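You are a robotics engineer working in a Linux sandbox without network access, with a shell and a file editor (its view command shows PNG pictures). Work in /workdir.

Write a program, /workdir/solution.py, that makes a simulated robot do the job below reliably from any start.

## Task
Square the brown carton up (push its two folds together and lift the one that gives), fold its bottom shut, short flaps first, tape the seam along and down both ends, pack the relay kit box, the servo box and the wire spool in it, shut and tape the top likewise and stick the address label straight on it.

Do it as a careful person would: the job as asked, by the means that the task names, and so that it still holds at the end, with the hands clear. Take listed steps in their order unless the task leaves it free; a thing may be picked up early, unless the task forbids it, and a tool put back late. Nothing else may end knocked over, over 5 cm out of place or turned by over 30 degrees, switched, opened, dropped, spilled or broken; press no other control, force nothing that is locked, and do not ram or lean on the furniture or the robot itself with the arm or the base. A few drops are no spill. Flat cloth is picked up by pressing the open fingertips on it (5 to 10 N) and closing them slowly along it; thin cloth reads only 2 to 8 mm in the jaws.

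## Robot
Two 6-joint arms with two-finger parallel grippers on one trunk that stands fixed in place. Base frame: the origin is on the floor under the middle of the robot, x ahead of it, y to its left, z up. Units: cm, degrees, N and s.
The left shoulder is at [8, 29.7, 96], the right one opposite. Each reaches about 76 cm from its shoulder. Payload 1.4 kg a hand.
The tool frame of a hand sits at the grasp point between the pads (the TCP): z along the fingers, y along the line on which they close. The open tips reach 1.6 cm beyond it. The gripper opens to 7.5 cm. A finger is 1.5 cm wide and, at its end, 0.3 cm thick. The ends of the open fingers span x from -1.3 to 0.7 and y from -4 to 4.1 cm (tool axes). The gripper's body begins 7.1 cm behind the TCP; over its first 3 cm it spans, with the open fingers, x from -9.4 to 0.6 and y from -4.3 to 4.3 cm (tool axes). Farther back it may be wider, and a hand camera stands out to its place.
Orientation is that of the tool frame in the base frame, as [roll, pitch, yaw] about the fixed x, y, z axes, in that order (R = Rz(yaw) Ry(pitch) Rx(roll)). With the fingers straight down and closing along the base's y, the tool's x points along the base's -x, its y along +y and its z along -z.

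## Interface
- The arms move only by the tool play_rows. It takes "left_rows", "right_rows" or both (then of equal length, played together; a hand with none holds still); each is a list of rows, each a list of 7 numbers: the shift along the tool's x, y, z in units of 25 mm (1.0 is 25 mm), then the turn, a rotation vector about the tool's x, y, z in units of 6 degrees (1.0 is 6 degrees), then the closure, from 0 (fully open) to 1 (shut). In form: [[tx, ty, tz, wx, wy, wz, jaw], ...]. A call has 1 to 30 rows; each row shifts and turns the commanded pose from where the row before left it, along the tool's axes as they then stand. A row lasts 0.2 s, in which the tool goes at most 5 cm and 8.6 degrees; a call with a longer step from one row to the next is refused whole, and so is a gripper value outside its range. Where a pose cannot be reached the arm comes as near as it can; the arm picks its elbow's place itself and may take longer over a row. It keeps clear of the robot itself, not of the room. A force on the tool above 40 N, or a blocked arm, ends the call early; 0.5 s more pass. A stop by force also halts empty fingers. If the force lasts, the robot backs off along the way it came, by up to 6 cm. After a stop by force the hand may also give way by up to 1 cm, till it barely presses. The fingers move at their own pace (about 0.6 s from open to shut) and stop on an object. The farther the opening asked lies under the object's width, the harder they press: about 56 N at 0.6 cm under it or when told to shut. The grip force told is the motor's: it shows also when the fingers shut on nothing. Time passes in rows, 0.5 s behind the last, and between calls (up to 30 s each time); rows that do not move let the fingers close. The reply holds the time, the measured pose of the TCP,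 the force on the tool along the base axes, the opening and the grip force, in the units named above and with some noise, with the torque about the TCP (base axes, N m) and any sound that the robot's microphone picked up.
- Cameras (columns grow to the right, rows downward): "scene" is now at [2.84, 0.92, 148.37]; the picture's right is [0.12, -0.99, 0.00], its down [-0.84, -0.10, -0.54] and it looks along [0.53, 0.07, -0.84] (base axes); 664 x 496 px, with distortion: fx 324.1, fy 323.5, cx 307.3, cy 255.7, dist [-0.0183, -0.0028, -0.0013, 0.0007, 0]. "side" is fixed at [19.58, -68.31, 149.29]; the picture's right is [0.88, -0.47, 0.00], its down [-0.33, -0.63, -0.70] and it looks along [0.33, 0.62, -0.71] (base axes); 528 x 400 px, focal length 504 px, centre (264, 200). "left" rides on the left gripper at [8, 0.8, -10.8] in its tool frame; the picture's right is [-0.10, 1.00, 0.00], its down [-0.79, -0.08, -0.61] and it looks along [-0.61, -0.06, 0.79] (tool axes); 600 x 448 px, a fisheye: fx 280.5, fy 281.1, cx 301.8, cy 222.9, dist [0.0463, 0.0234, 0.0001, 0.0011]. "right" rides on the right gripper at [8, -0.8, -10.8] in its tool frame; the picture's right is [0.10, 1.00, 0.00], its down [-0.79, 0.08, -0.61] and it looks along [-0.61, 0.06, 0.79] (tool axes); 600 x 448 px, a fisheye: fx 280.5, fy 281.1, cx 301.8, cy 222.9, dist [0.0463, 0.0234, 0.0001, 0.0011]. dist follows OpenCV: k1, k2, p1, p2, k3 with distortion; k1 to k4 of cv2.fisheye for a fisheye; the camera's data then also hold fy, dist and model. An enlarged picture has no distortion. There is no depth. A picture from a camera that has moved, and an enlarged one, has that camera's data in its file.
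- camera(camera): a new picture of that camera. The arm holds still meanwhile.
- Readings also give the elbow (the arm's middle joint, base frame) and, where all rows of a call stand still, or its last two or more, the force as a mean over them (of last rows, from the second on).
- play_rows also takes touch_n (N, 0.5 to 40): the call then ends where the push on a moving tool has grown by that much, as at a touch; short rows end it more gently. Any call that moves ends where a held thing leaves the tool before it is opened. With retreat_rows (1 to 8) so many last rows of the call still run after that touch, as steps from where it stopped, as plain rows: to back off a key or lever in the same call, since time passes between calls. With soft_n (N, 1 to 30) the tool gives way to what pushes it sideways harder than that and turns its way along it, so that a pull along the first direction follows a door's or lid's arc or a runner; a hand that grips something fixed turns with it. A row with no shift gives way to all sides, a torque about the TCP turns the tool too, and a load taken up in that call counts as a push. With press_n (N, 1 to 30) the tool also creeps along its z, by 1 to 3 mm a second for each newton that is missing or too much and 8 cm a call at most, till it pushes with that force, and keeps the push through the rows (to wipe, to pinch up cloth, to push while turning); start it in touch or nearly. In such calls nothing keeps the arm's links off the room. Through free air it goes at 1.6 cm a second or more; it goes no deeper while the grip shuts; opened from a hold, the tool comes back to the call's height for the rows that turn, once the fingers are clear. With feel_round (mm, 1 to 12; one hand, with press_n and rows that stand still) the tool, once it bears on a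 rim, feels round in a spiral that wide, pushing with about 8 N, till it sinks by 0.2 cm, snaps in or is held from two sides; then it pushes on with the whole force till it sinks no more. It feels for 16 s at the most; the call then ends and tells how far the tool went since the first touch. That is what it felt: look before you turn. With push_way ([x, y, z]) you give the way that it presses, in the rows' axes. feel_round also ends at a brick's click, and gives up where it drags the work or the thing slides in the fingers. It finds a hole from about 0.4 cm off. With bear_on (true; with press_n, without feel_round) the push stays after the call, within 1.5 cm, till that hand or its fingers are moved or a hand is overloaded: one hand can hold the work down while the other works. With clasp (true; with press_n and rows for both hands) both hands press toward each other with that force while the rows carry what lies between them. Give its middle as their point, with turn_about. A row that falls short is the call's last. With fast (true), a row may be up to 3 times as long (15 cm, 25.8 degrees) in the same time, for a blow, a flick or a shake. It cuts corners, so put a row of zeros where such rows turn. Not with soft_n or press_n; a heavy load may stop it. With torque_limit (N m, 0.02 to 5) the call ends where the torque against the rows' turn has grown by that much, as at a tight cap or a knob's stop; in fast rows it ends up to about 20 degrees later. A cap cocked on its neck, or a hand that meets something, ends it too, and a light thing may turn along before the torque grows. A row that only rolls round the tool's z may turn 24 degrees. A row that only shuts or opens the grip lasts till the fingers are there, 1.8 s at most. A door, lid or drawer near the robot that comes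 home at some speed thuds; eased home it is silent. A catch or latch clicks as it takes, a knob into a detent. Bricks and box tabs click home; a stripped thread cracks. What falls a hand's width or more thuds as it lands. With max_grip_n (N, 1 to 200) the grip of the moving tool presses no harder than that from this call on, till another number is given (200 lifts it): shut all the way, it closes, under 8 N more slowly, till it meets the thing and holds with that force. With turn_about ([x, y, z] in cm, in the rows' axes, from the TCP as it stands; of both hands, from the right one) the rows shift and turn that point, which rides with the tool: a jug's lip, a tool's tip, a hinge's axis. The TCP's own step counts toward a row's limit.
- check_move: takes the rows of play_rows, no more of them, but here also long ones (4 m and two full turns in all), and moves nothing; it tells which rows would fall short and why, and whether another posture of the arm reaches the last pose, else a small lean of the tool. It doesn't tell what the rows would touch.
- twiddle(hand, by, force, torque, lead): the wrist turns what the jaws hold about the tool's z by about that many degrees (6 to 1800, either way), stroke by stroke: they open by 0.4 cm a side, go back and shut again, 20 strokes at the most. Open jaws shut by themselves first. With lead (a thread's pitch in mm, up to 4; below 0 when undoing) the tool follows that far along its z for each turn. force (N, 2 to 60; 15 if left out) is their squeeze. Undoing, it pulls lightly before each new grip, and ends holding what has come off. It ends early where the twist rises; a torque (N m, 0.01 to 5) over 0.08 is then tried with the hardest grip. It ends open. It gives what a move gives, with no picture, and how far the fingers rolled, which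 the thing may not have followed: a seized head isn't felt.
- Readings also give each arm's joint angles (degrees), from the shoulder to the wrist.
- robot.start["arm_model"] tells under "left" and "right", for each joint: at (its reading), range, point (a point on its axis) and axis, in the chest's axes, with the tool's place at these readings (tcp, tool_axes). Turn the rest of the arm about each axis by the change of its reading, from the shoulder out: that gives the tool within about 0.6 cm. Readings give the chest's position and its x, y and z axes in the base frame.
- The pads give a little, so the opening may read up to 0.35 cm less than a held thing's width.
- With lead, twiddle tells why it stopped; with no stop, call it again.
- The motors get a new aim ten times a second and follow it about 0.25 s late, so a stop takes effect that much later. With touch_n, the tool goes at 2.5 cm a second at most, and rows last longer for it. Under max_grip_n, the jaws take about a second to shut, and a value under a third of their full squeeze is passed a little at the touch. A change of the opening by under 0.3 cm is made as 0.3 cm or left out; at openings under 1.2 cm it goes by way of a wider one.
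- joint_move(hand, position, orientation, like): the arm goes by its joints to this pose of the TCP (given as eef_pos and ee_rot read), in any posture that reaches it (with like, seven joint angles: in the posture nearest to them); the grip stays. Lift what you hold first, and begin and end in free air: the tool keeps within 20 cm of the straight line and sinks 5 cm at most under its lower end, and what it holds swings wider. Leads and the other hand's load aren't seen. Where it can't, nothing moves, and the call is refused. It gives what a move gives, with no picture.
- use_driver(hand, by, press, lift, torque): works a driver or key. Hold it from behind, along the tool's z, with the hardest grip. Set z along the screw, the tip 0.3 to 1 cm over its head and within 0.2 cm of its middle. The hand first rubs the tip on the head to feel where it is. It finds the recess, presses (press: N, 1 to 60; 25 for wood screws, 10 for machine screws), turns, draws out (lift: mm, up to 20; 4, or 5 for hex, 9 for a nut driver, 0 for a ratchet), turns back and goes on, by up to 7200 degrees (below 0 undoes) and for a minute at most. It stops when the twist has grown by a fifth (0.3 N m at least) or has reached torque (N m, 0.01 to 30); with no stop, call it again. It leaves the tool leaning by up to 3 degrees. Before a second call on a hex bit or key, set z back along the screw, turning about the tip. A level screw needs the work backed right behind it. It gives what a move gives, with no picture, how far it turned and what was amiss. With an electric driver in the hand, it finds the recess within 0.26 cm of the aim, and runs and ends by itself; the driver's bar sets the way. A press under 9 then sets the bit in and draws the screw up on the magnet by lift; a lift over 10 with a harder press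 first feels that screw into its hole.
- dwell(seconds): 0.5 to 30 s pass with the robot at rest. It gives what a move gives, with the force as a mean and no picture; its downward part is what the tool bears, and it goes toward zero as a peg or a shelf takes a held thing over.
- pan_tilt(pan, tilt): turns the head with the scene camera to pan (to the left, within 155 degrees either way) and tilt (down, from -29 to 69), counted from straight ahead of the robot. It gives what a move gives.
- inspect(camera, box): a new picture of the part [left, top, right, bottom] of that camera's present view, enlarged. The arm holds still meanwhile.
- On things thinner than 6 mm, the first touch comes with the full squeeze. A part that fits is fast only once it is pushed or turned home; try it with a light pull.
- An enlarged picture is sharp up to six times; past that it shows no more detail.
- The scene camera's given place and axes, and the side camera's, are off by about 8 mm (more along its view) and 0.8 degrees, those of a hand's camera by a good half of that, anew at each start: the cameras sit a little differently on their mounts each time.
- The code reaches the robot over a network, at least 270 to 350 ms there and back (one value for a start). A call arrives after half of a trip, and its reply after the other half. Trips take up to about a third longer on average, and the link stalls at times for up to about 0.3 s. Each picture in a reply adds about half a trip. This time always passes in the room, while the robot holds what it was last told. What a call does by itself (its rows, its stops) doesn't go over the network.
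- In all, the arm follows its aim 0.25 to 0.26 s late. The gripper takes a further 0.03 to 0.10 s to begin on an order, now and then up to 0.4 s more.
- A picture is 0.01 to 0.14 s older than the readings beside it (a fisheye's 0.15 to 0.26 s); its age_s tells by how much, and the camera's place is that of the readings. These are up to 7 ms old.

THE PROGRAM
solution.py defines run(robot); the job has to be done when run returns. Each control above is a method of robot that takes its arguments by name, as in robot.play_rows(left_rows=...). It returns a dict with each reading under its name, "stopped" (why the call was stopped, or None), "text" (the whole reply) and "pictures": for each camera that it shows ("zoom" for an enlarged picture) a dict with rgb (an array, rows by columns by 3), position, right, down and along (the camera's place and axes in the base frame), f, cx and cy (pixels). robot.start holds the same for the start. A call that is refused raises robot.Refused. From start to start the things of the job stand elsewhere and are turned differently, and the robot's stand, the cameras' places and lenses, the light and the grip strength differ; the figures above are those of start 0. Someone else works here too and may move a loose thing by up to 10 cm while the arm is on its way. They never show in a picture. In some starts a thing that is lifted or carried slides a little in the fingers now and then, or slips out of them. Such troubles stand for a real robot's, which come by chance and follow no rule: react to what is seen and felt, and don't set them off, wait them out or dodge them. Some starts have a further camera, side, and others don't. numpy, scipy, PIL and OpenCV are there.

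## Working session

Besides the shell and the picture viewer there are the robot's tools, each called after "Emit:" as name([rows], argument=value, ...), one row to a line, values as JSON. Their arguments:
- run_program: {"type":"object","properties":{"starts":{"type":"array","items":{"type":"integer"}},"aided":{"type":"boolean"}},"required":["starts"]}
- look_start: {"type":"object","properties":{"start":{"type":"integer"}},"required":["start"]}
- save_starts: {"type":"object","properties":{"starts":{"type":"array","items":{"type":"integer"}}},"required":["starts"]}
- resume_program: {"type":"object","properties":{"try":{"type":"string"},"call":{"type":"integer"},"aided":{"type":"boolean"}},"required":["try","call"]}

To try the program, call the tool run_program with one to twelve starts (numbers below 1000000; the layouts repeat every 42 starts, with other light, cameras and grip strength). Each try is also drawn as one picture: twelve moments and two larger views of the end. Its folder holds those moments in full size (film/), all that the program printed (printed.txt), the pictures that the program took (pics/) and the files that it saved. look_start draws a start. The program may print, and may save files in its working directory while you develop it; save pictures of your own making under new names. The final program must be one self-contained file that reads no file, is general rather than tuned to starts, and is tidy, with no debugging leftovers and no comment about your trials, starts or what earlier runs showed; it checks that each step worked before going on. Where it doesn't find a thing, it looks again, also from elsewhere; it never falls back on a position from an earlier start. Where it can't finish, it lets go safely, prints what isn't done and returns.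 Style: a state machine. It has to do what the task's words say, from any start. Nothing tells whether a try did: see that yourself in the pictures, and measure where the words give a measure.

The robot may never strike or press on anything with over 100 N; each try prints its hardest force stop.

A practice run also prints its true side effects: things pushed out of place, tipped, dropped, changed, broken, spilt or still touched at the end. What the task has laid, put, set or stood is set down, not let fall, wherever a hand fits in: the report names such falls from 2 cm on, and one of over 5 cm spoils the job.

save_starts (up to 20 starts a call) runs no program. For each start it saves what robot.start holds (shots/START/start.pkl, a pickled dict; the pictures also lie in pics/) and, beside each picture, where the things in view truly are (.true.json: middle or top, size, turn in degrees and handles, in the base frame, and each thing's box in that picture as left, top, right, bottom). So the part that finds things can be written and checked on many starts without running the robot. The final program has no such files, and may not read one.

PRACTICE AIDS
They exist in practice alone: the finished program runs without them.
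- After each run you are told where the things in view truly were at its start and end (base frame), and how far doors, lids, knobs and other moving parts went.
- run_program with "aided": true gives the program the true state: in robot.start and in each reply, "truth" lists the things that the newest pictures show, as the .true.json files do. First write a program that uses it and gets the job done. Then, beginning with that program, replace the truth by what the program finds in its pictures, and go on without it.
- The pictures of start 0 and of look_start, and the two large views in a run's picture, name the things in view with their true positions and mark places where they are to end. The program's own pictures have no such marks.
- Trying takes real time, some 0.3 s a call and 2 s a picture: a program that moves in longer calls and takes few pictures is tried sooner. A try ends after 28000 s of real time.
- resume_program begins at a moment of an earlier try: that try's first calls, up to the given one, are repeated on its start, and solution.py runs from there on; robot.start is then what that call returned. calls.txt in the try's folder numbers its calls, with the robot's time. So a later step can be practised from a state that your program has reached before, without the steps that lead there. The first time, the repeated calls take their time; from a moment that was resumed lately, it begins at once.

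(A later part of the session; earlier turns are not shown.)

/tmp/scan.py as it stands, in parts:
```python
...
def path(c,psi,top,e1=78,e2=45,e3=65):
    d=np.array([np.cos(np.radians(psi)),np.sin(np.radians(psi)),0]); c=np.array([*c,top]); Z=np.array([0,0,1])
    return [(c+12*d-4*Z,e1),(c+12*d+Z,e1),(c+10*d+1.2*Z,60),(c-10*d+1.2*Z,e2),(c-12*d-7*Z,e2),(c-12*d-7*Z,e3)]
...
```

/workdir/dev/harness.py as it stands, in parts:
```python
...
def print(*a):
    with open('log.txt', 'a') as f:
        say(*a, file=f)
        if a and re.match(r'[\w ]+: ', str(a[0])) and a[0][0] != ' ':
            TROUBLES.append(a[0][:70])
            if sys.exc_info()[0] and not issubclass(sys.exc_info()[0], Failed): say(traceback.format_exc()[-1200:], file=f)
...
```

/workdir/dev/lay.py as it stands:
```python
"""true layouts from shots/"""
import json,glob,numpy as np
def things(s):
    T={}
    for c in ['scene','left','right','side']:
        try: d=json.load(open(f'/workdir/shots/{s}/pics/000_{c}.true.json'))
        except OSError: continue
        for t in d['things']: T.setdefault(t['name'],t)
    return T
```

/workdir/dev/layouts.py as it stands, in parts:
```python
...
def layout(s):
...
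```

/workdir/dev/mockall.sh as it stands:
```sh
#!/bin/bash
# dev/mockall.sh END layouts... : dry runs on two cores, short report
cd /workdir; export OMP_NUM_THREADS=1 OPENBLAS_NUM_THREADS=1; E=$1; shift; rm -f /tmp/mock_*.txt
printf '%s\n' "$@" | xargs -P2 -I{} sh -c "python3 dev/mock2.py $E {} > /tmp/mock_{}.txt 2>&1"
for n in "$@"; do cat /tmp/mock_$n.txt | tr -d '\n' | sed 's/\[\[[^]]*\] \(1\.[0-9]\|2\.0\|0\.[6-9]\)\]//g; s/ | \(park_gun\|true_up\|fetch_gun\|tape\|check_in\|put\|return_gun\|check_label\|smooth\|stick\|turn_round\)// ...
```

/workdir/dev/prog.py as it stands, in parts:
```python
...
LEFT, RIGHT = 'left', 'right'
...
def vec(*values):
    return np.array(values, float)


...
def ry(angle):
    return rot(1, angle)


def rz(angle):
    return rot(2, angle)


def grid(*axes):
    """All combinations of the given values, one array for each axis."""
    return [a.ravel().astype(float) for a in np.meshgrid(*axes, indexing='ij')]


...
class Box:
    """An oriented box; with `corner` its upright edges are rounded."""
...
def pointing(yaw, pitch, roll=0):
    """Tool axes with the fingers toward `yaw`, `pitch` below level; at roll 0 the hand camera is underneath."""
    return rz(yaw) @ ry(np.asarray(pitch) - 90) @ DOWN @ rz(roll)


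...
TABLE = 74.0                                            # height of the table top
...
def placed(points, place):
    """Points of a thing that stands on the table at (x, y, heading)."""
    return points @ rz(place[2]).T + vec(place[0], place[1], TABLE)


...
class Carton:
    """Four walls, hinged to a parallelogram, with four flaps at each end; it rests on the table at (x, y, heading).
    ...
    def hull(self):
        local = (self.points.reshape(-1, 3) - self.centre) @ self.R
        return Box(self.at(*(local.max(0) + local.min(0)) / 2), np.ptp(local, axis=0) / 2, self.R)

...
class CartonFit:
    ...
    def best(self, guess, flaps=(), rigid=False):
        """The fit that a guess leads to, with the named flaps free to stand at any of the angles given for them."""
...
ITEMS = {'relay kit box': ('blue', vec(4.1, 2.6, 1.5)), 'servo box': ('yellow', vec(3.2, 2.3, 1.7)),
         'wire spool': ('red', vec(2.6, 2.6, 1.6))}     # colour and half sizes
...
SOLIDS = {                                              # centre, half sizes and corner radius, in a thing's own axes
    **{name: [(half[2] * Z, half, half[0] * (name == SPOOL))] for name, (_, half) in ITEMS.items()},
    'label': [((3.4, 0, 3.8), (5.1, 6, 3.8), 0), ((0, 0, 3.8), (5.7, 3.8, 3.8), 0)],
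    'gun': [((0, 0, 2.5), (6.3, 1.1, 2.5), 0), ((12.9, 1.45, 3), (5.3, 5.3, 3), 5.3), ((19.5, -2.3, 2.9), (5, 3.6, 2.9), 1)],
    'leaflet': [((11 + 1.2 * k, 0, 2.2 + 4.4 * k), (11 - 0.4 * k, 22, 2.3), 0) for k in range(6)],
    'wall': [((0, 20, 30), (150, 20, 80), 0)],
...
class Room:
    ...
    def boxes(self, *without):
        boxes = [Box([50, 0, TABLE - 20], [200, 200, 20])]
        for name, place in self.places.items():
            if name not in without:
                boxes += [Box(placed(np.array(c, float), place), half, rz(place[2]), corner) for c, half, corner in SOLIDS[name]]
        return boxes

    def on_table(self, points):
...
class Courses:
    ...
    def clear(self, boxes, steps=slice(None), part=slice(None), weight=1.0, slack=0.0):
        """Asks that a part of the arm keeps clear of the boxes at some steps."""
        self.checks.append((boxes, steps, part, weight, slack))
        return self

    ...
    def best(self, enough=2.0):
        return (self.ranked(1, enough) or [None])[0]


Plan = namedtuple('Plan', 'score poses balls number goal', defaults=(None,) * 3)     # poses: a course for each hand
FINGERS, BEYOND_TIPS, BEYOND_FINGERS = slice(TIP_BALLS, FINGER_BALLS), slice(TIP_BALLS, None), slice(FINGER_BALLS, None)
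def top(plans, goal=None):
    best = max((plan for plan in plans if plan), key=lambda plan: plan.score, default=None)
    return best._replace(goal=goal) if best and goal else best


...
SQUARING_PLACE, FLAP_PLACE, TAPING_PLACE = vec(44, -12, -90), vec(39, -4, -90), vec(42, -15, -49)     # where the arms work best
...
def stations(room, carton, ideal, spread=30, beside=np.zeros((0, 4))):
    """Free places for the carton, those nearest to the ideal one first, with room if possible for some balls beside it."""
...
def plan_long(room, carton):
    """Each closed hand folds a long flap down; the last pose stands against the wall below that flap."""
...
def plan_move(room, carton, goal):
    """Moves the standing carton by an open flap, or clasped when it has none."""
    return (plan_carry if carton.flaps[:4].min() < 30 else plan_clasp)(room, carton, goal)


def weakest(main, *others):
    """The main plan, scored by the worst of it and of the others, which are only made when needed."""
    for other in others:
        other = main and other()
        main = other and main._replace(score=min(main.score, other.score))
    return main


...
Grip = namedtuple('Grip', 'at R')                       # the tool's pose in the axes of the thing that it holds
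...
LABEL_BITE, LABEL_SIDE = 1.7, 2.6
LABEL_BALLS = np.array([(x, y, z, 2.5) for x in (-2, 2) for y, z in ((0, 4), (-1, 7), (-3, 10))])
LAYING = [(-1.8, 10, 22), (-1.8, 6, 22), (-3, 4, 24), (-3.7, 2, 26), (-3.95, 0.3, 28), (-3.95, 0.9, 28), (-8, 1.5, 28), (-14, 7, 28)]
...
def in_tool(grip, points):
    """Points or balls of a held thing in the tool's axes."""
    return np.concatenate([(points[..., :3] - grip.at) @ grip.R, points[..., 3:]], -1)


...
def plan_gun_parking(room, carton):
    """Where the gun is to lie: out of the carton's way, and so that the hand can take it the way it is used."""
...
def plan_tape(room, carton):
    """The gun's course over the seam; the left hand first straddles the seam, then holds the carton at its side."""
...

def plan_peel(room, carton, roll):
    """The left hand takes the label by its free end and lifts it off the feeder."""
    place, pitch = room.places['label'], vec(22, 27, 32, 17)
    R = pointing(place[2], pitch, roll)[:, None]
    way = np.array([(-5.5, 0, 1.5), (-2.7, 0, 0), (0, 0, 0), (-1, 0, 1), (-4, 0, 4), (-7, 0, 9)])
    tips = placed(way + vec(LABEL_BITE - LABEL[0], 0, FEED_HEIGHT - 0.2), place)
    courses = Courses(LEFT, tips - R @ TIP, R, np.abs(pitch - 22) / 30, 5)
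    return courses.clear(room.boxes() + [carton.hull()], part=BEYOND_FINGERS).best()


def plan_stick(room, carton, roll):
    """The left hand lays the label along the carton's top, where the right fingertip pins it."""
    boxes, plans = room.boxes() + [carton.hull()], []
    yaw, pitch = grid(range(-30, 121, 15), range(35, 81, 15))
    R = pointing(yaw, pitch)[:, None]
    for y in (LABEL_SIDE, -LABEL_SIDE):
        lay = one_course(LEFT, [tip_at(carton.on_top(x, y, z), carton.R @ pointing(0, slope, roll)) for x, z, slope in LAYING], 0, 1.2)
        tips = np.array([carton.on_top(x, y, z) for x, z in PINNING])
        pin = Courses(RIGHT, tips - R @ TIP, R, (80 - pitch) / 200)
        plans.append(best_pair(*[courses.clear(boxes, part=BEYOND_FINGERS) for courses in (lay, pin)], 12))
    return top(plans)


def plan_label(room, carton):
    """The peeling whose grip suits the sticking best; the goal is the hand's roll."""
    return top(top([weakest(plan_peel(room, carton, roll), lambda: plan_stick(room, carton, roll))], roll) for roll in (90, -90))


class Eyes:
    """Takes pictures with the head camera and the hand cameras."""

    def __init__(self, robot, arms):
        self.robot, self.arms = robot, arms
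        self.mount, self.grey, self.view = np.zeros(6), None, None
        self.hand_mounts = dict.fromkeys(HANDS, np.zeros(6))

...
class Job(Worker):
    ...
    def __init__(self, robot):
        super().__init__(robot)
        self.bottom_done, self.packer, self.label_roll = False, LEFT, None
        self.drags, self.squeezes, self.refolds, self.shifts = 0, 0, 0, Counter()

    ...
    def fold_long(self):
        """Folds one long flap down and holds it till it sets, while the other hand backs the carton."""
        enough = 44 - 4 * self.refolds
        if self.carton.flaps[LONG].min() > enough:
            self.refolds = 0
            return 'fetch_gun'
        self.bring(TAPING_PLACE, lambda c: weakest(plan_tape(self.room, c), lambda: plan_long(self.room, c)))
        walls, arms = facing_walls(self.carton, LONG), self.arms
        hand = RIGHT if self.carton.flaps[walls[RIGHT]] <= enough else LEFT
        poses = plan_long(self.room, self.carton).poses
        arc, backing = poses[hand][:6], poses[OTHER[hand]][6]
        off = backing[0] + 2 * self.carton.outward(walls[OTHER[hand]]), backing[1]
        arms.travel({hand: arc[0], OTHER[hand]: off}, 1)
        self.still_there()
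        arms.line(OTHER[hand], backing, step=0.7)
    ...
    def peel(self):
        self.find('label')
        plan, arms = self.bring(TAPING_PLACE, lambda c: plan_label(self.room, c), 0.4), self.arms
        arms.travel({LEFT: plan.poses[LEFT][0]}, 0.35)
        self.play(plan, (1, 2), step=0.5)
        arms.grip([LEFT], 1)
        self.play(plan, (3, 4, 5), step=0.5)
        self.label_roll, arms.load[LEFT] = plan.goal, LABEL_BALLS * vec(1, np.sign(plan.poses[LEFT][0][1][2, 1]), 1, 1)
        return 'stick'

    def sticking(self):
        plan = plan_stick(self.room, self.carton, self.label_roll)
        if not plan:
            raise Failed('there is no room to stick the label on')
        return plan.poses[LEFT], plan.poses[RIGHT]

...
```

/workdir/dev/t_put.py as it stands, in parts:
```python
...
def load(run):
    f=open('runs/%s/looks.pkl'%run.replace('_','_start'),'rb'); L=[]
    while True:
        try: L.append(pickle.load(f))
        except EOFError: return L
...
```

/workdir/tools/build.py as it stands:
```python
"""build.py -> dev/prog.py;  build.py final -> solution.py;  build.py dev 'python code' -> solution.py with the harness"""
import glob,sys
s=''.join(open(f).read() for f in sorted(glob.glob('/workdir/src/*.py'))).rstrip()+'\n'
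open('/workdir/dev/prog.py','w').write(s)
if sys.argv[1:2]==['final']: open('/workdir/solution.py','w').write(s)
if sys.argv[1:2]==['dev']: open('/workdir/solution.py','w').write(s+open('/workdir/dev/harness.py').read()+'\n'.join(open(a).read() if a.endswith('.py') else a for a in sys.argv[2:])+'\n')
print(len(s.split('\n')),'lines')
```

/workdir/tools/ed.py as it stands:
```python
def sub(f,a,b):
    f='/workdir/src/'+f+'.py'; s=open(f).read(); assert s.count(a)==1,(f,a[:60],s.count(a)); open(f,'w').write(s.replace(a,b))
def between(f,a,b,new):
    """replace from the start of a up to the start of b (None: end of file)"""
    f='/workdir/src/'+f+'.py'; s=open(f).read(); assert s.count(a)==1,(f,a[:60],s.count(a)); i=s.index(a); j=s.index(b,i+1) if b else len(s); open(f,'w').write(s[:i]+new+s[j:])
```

```bash
cd /workdir && cat > /tmp/t.py <<'E'
import sys,time,pickle; sys.path.insert(0,'/workdir/dev')
from layouts import *
r,f=layout(37); r.places['gun']=plan_gun_parking(r,f); print(r.edge,r.places)
c=Carton(vec(47,-12,-96),0,90,(0,90,0,90,0,0,0,0))
sc=lambda p:p and round(p.score,1)
for k in stations(r,c,TAPING_PLACE)[:24]: print(k.place,sc(plan_move(r,c,k)),sc(plan_tape(r,k)),sc(plan_long(r,k)),end=' | ')
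print()
r,f=layout(40); print(r.edge,r.places)
for n in ITEMS: r.places.pop(n)
c=Carton(vec(41,-15,-49),0,90,(90,)*8)
print([sc(plan_peel(r,c,roll)) for roll in (90,-90)],[sc(plan_stick(r,c,roll)) for roll in (90,-90)])
for s in range(42):
    r,f=layout(s)
    for n in ITEMS: r.places.pop(n)
    print(s,r.places['label'].round(),[sc(plan_peel(r,c,roll)) for roll in (90,-90)],end=' | ')
E
python3 /tmp/t.py | sed 's/array//g; s/\. / /g; s/\.\]/]/g; s/  */ /g'
```

```text
[37.2 0 0 ] {'relay kit box': ([ 43.4, 6.6, -97 ]), 'servo box': ([ 42.7, 18.6, -157 ]), 'wire spool': ([ 53 , 7.8, 101 ]), 'label': ([66.9, 9.7, 6 ]), 'gun': ([ 42.86, -60.25, 33.01]), 'leaflet': ([ 78.2 , -30.44, 0 ]), 'wall': ([40., 43., 0])}
[ 47 -18 -50] 1.4 None None | [ 50 -18 -49] 1.3 None None | [ 50 -15 -48] 1.4 None None | [ 50 -21 -51] 1.3 None None | [ 47 -21 -51] 1.3 None None | [ 47 -15 -48] 1.5 None 0.0 | [ 53 -15 -47] 1.3 None None | [ 53 -18 -49] 1.3 None None | [ 47 -18 -60] 1.5 0.9 None | [ 50 -15 -58] 1.5 None None | [ 50 -24 -52] 1.3 None None | [ 47 -24 -53] 1.3 None None | [ 53 -21 -50] 1.3 None None | [ 50 -18 -59] 1.4 None None | [ 50 -18 -39] 1.3 None 0.1 | [ 47 -15 -58] 1.6 1.1 None | [ 47 -21 -61] 1.4 1.2 None | [ 53 -12 -46] 1.4 None None | [ 47 -15 -68] 1.6 None None | [ 56 -15 -47] 1.3 None None | [ 50 -21 -61] 1.3 None None | [ 50 -15 -38] 1.3 None 0.8 | [ 50 -21 -41] 1.3 None None | [ 53 -24 -51] 1.3 None None | 
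[21.07 -0.12 -0.31] {'gun': ([ 27.98, -42.78, 16.79]), 'label': ([ 45.36, 28.7 , -10.62]), 'relay kit box': ([ 34.18, 21.31, 162.31]), 'servo box': ([33.43, 32.72, 90 ]), 'wire spool': ([ 21.53, 30.34, 133.65]), 'wall': ([21.31, 44.79, -0.31]), 'leaflet': ([57.14, 0.76, -0.31])}
[None, None] [1.7, 1.7]
0 [57 17 1] [2.0, 2.0] | 1 [60 18 1] [2.0, 2.0] | 2 [70 13 21] [2.0, 0.9] | 3 [65 8 11] [1.8, 1.0] | 4 [55 21 -5] [1.8, 1.8] | 5 [66 10 4] [2.0, 2.0] | 6 [51 13 17] [0.9, None] | 7 [56 13 1] [2.0, 2.0] | 8 [68 15 -5] [2.0, 2.0] | 9 [35 53 36] [None, None] | 10 [57 14 -9] [2.0, 1.9] | 11 [56 12 1] [2.0, 2.0] | 12 [65 12 -9] [2.0, 2.0] | 13 [51 12 1] [2.0, 1.6] | 14 [ 63 22 -24] [1.2, 1.7] | 15 [41 15 10] [1.7, None] | 16 [56 16 10] [2.0, 1.4] | 17 [59 16 -8] [2.0, 2.0] | 18 [51 15 -1] [2.0, 1.7] | 19 [ 59 21 -24] [2.0, 2.0] | 20 [43 16 6] [1.8, None] | 21 [ 60 -24 -35] [None, None] | 22 [53 20 -3] [1.8, 1.7] | 23 [50 12 0] [2.0, 1.4] | 24 [66 8 25] [1.8, None] | 25 [60 18 0] [2.0, 2.0] | 26 [65 14 17] [2.0, 1.2] | 27 [42 53 18] [None, 1.8] | 28 [41 20 4] [1.4, None] | 29 [ 57 16 -10] [2.0, 1.8] | 30 [56 12 0] [2.0, 2.0] | 31 [66 16 4] [2.0, 2.0] | 32 [63 26 17] [2.0, 2.0] | 33 [ 60 12 -12] [2.0, 2.0] | 34 [60 12 0] [2.0, 2.0] | 35 [ 60 15 -35] [2.0, 2.0] | 36 [ 67 13 -39] [2.0, 2.0] | 37 [67 10 6] [2.0, 2.0] | 38 [52 17 19] [2.0, None] | 39 [56 12 0] [2.0, 2.0] | 40 [ 45 29 -11] [None, None] | 41 [ 60 14 -29] [2.0, 2.0] | 
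```

```bash
cd /workdir && PYTHONPATH=tools python3 - <<'E'
from ed import *
sub('g_room','''        boxes = [Box([50, 0, TABLE - 20], [200, 200, 20])]
        for name, place in self.places.items():
            if name not in without:
                boxes += [Box(placed(np.array(c, float), place), half, rz(place[2]), corner) for c, half, corner in SOLIDS[name]]
        return boxes
''','''        """The table, followed by the things on it."""
        return [Box([50, 0, TABLE - 20], [200, 200, 20])] + [box for name in self.places if name not in without for box in self.solids(name)]

    def solids(self, name):
        place = self.places[name]
        return [Box(placed(np.array(centre, float), place), half, rz(place[2]), corner) for centre, half, corner in SOLIDS[name]]
''')
sub('h_tools',"LABEL_BALLS = np.array([(x, y, z, 2.5) for x in (-2, 2) for y, z in ((0, 4), (-1, 7), (-3, 10))])",
 "LABEL_BALLS = np.array([(x, y, z, 2.5) for y in (-2, 2) for x, z in ((0, 4), (1, 7), (3, 10))])")
sub('h_tools','def plan_peel(room, carton, roll):','def plan_peel(room, carton, twist):')
sub('h_tools',"    R = pointing(place[2], pitch, roll)[:, None]\n","    R = (pointing(place[2], pitch) @ twist)[:, None]\n")
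sub('h_tools',"""    return courses.clear(room.boxes() + [carton.hull()], part=BEYOND_FINGERS).best()


def plan_stick(room, carton, roll):""","""    return courses.clear(room.boxes() + [carton.hull()], part=BEYOND_FINGERS).clear(room.solids('label')[:1], part=FINGERS).best()


def plan_stick(room, carton, twist):""")
sub('h_tools',"carton.R @ pointing(0, slope, roll))","carton.R @ pointing(0, slope) @ twist)")
between('h_tools',"def plan_label(",None,'''def plan_label(room, carton):
    """The peeling whose grip suits the sticking best; the goal is how the hand is turned on the label."""
    plans = []
    for swing, roll in zip(*grid((0, 20, -20, 35, -35, 50, -50), (90, -90))):
        twist, cost = rz(roll) @ ry(swing), abs(swing) / 35
        if not plans or 2 - cost > top(plans).score:
            plan = weakest(plan_peel(room, carton, twist), lambda: plan_stick(room, carton, twist))
            plans += [plan._replace(score=plan.score - cost, goal=twist)] if plan else []
    return top(plans)


''')
sub('k_job',"self.label_roll, arms.load[LEFT] = plan.goal, LABEL_BALLS * vec(1, np.sign(plan.poses[LEFT][0][1][2, 1]), 1, 1)","self.label_twist, arms.load[LEFT] = plan.goal, in_tool(Grip(np.zeros(3), plan.goal), LABEL_BALLS)")
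sub('k_job',"self.carton, self.label_roll)","self.carton, self.label_twist)")
sub('k_job',"self.packer, self.label_roll =","self.packer, self.label_twist =")
sub('k_job',"lambda c: weakest(plan_tape(self.room, c), lambda: plan_long(self.room, c)))","lambda c: weakest(plan_long(self.room, c), lambda: plan_tape(self.room, c) or Plan(-0.3, None)))")
E
python3 tools/build.py dev; cat > /tmp/t.py <<'E'
import sys,time,pickle; sys.path.insert(0,'/workdir/dev')
from layouts import *
sc=lambda p:p and round(p.score,1)
c=Carton(vec(41,-15,-49),0,90,(90,)*8)
for s in (40,6,0,28):
    r,f=layout(s)
    for n in ITEMS: r.places.pop(n)
    for roll in (90,-90): print(s,roll,[(sw,sc(plan_peel(r,c,rz(roll)@ry(sw))),sc(plan_stick(r,c,rz(roll)@ry(sw)))) for sw in (-50,-35,-20,0,20,35,50)])
    print(sc(plan_label(r,c)))
tw=rz(90); print((pointing(0,0)@tw@in_tool(Grip(np.zeros(3),tw),LABEL_BALLS)[:,:3].T).T)
E
python3 /tmp/t.py | sed 's/array//g; s/\. / /g; s/\.\]/]/g; s/  */ /g'; dev/mockall.sh END 37 40
```

```text
2542 lines
40 90 [(-50, None, 0.1), (-35, None, 0.3), (-20, None, 1.3), (0, None, 1.7), (20, None, 0.3), (35, 1.6, None), (50, 1.8, 0.5)]
40 -90 [(-50, 0.5, None), (-35, None, 0.3), (-20, None, 1.3), (0, None, 1.7), (20, None, 0.3), (35, None, None), (50, None, 0.5)]
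-0.9
6 90 [(-50, 1.0, 0.1), (-35, 1.8, 0.3), (-20, 2.0, 1.3), (0, 0.9, 1.7), (20, None, 0.3), (35, None, None), (50, None, 0.5)]
6 -90 [(-50, None, None), (-35, None, 0.3), (-20, None, 1.3), (0, None, 1.7), (20, 0.8, 0.3), (35, 0.8, None), (50, -0.1, 0.5)]
0.9
0 90 [(-50, 1.8, 0.1), (-35, 1.8, 0.3), (-20, 1.8, 1.3), (0, 2.0, 1.7), (20, 2.0, 0.3), (35, 1.7, None), (50, None, 0.5)]
0 -90 [(-50, None, None), (-35, None, 0.3), (-20, 1.6, 1.3), (0, 2.0, 1.7), (20, 1.8, 0.3), (35, 2.0, None), (50, 2.0, 0.5)]
1.7
28 90 [(-50, None, 0.1), (-35, None, 0.3), (-20, None, 1.3), (0, 1.4, 1.7), (20, 1.7, 0.3), (35, 1.7, None), (50, None, 0.5)]
28 -90 [(-50, None, None), (-35, None, 0.3), (-20, None, 1.3), (0, None, 1.7), (20, None, 0.3), (35, None, None), (50, 0.4, 0.5)]
1.4
[[ 4 -2 -0]
 [ 7 -2 -1]
 [10 -2 -3]
 [ 4 2 -0]
 [ 7 2 -1]
 [10 2 -3]]
37,sq (26s),sq,up [[ 47 -15 -96.] 0.5],S,L [[ 47 -15 -48.] -0.3] (23s),L [[ 47 -15 -48.] -0.3],L,T,up [[ 47 -12 -91.] 0.4],p [[ 47 -9 -135.] 0.2] (7s),p,p [[ 47 -9 -125.] 0.3],p,p [[ 50 -9 -154.] 0.1] (9s),p,S,L,L,L,peel OK t=1281 cpu=112
40,sq (34s),sq,up,S,L,L,L,T,up,p,shift,p,p,p,p,p,p,S,L,L,L,peel [[ 41 -15 -49.] -0.9] (23s) OK t=1258 cpu=96
```

```bash
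cd /workdir; python3 tools/build.py dev 'MAX_FAILS=4.9'
```

```text
2542 lines
```

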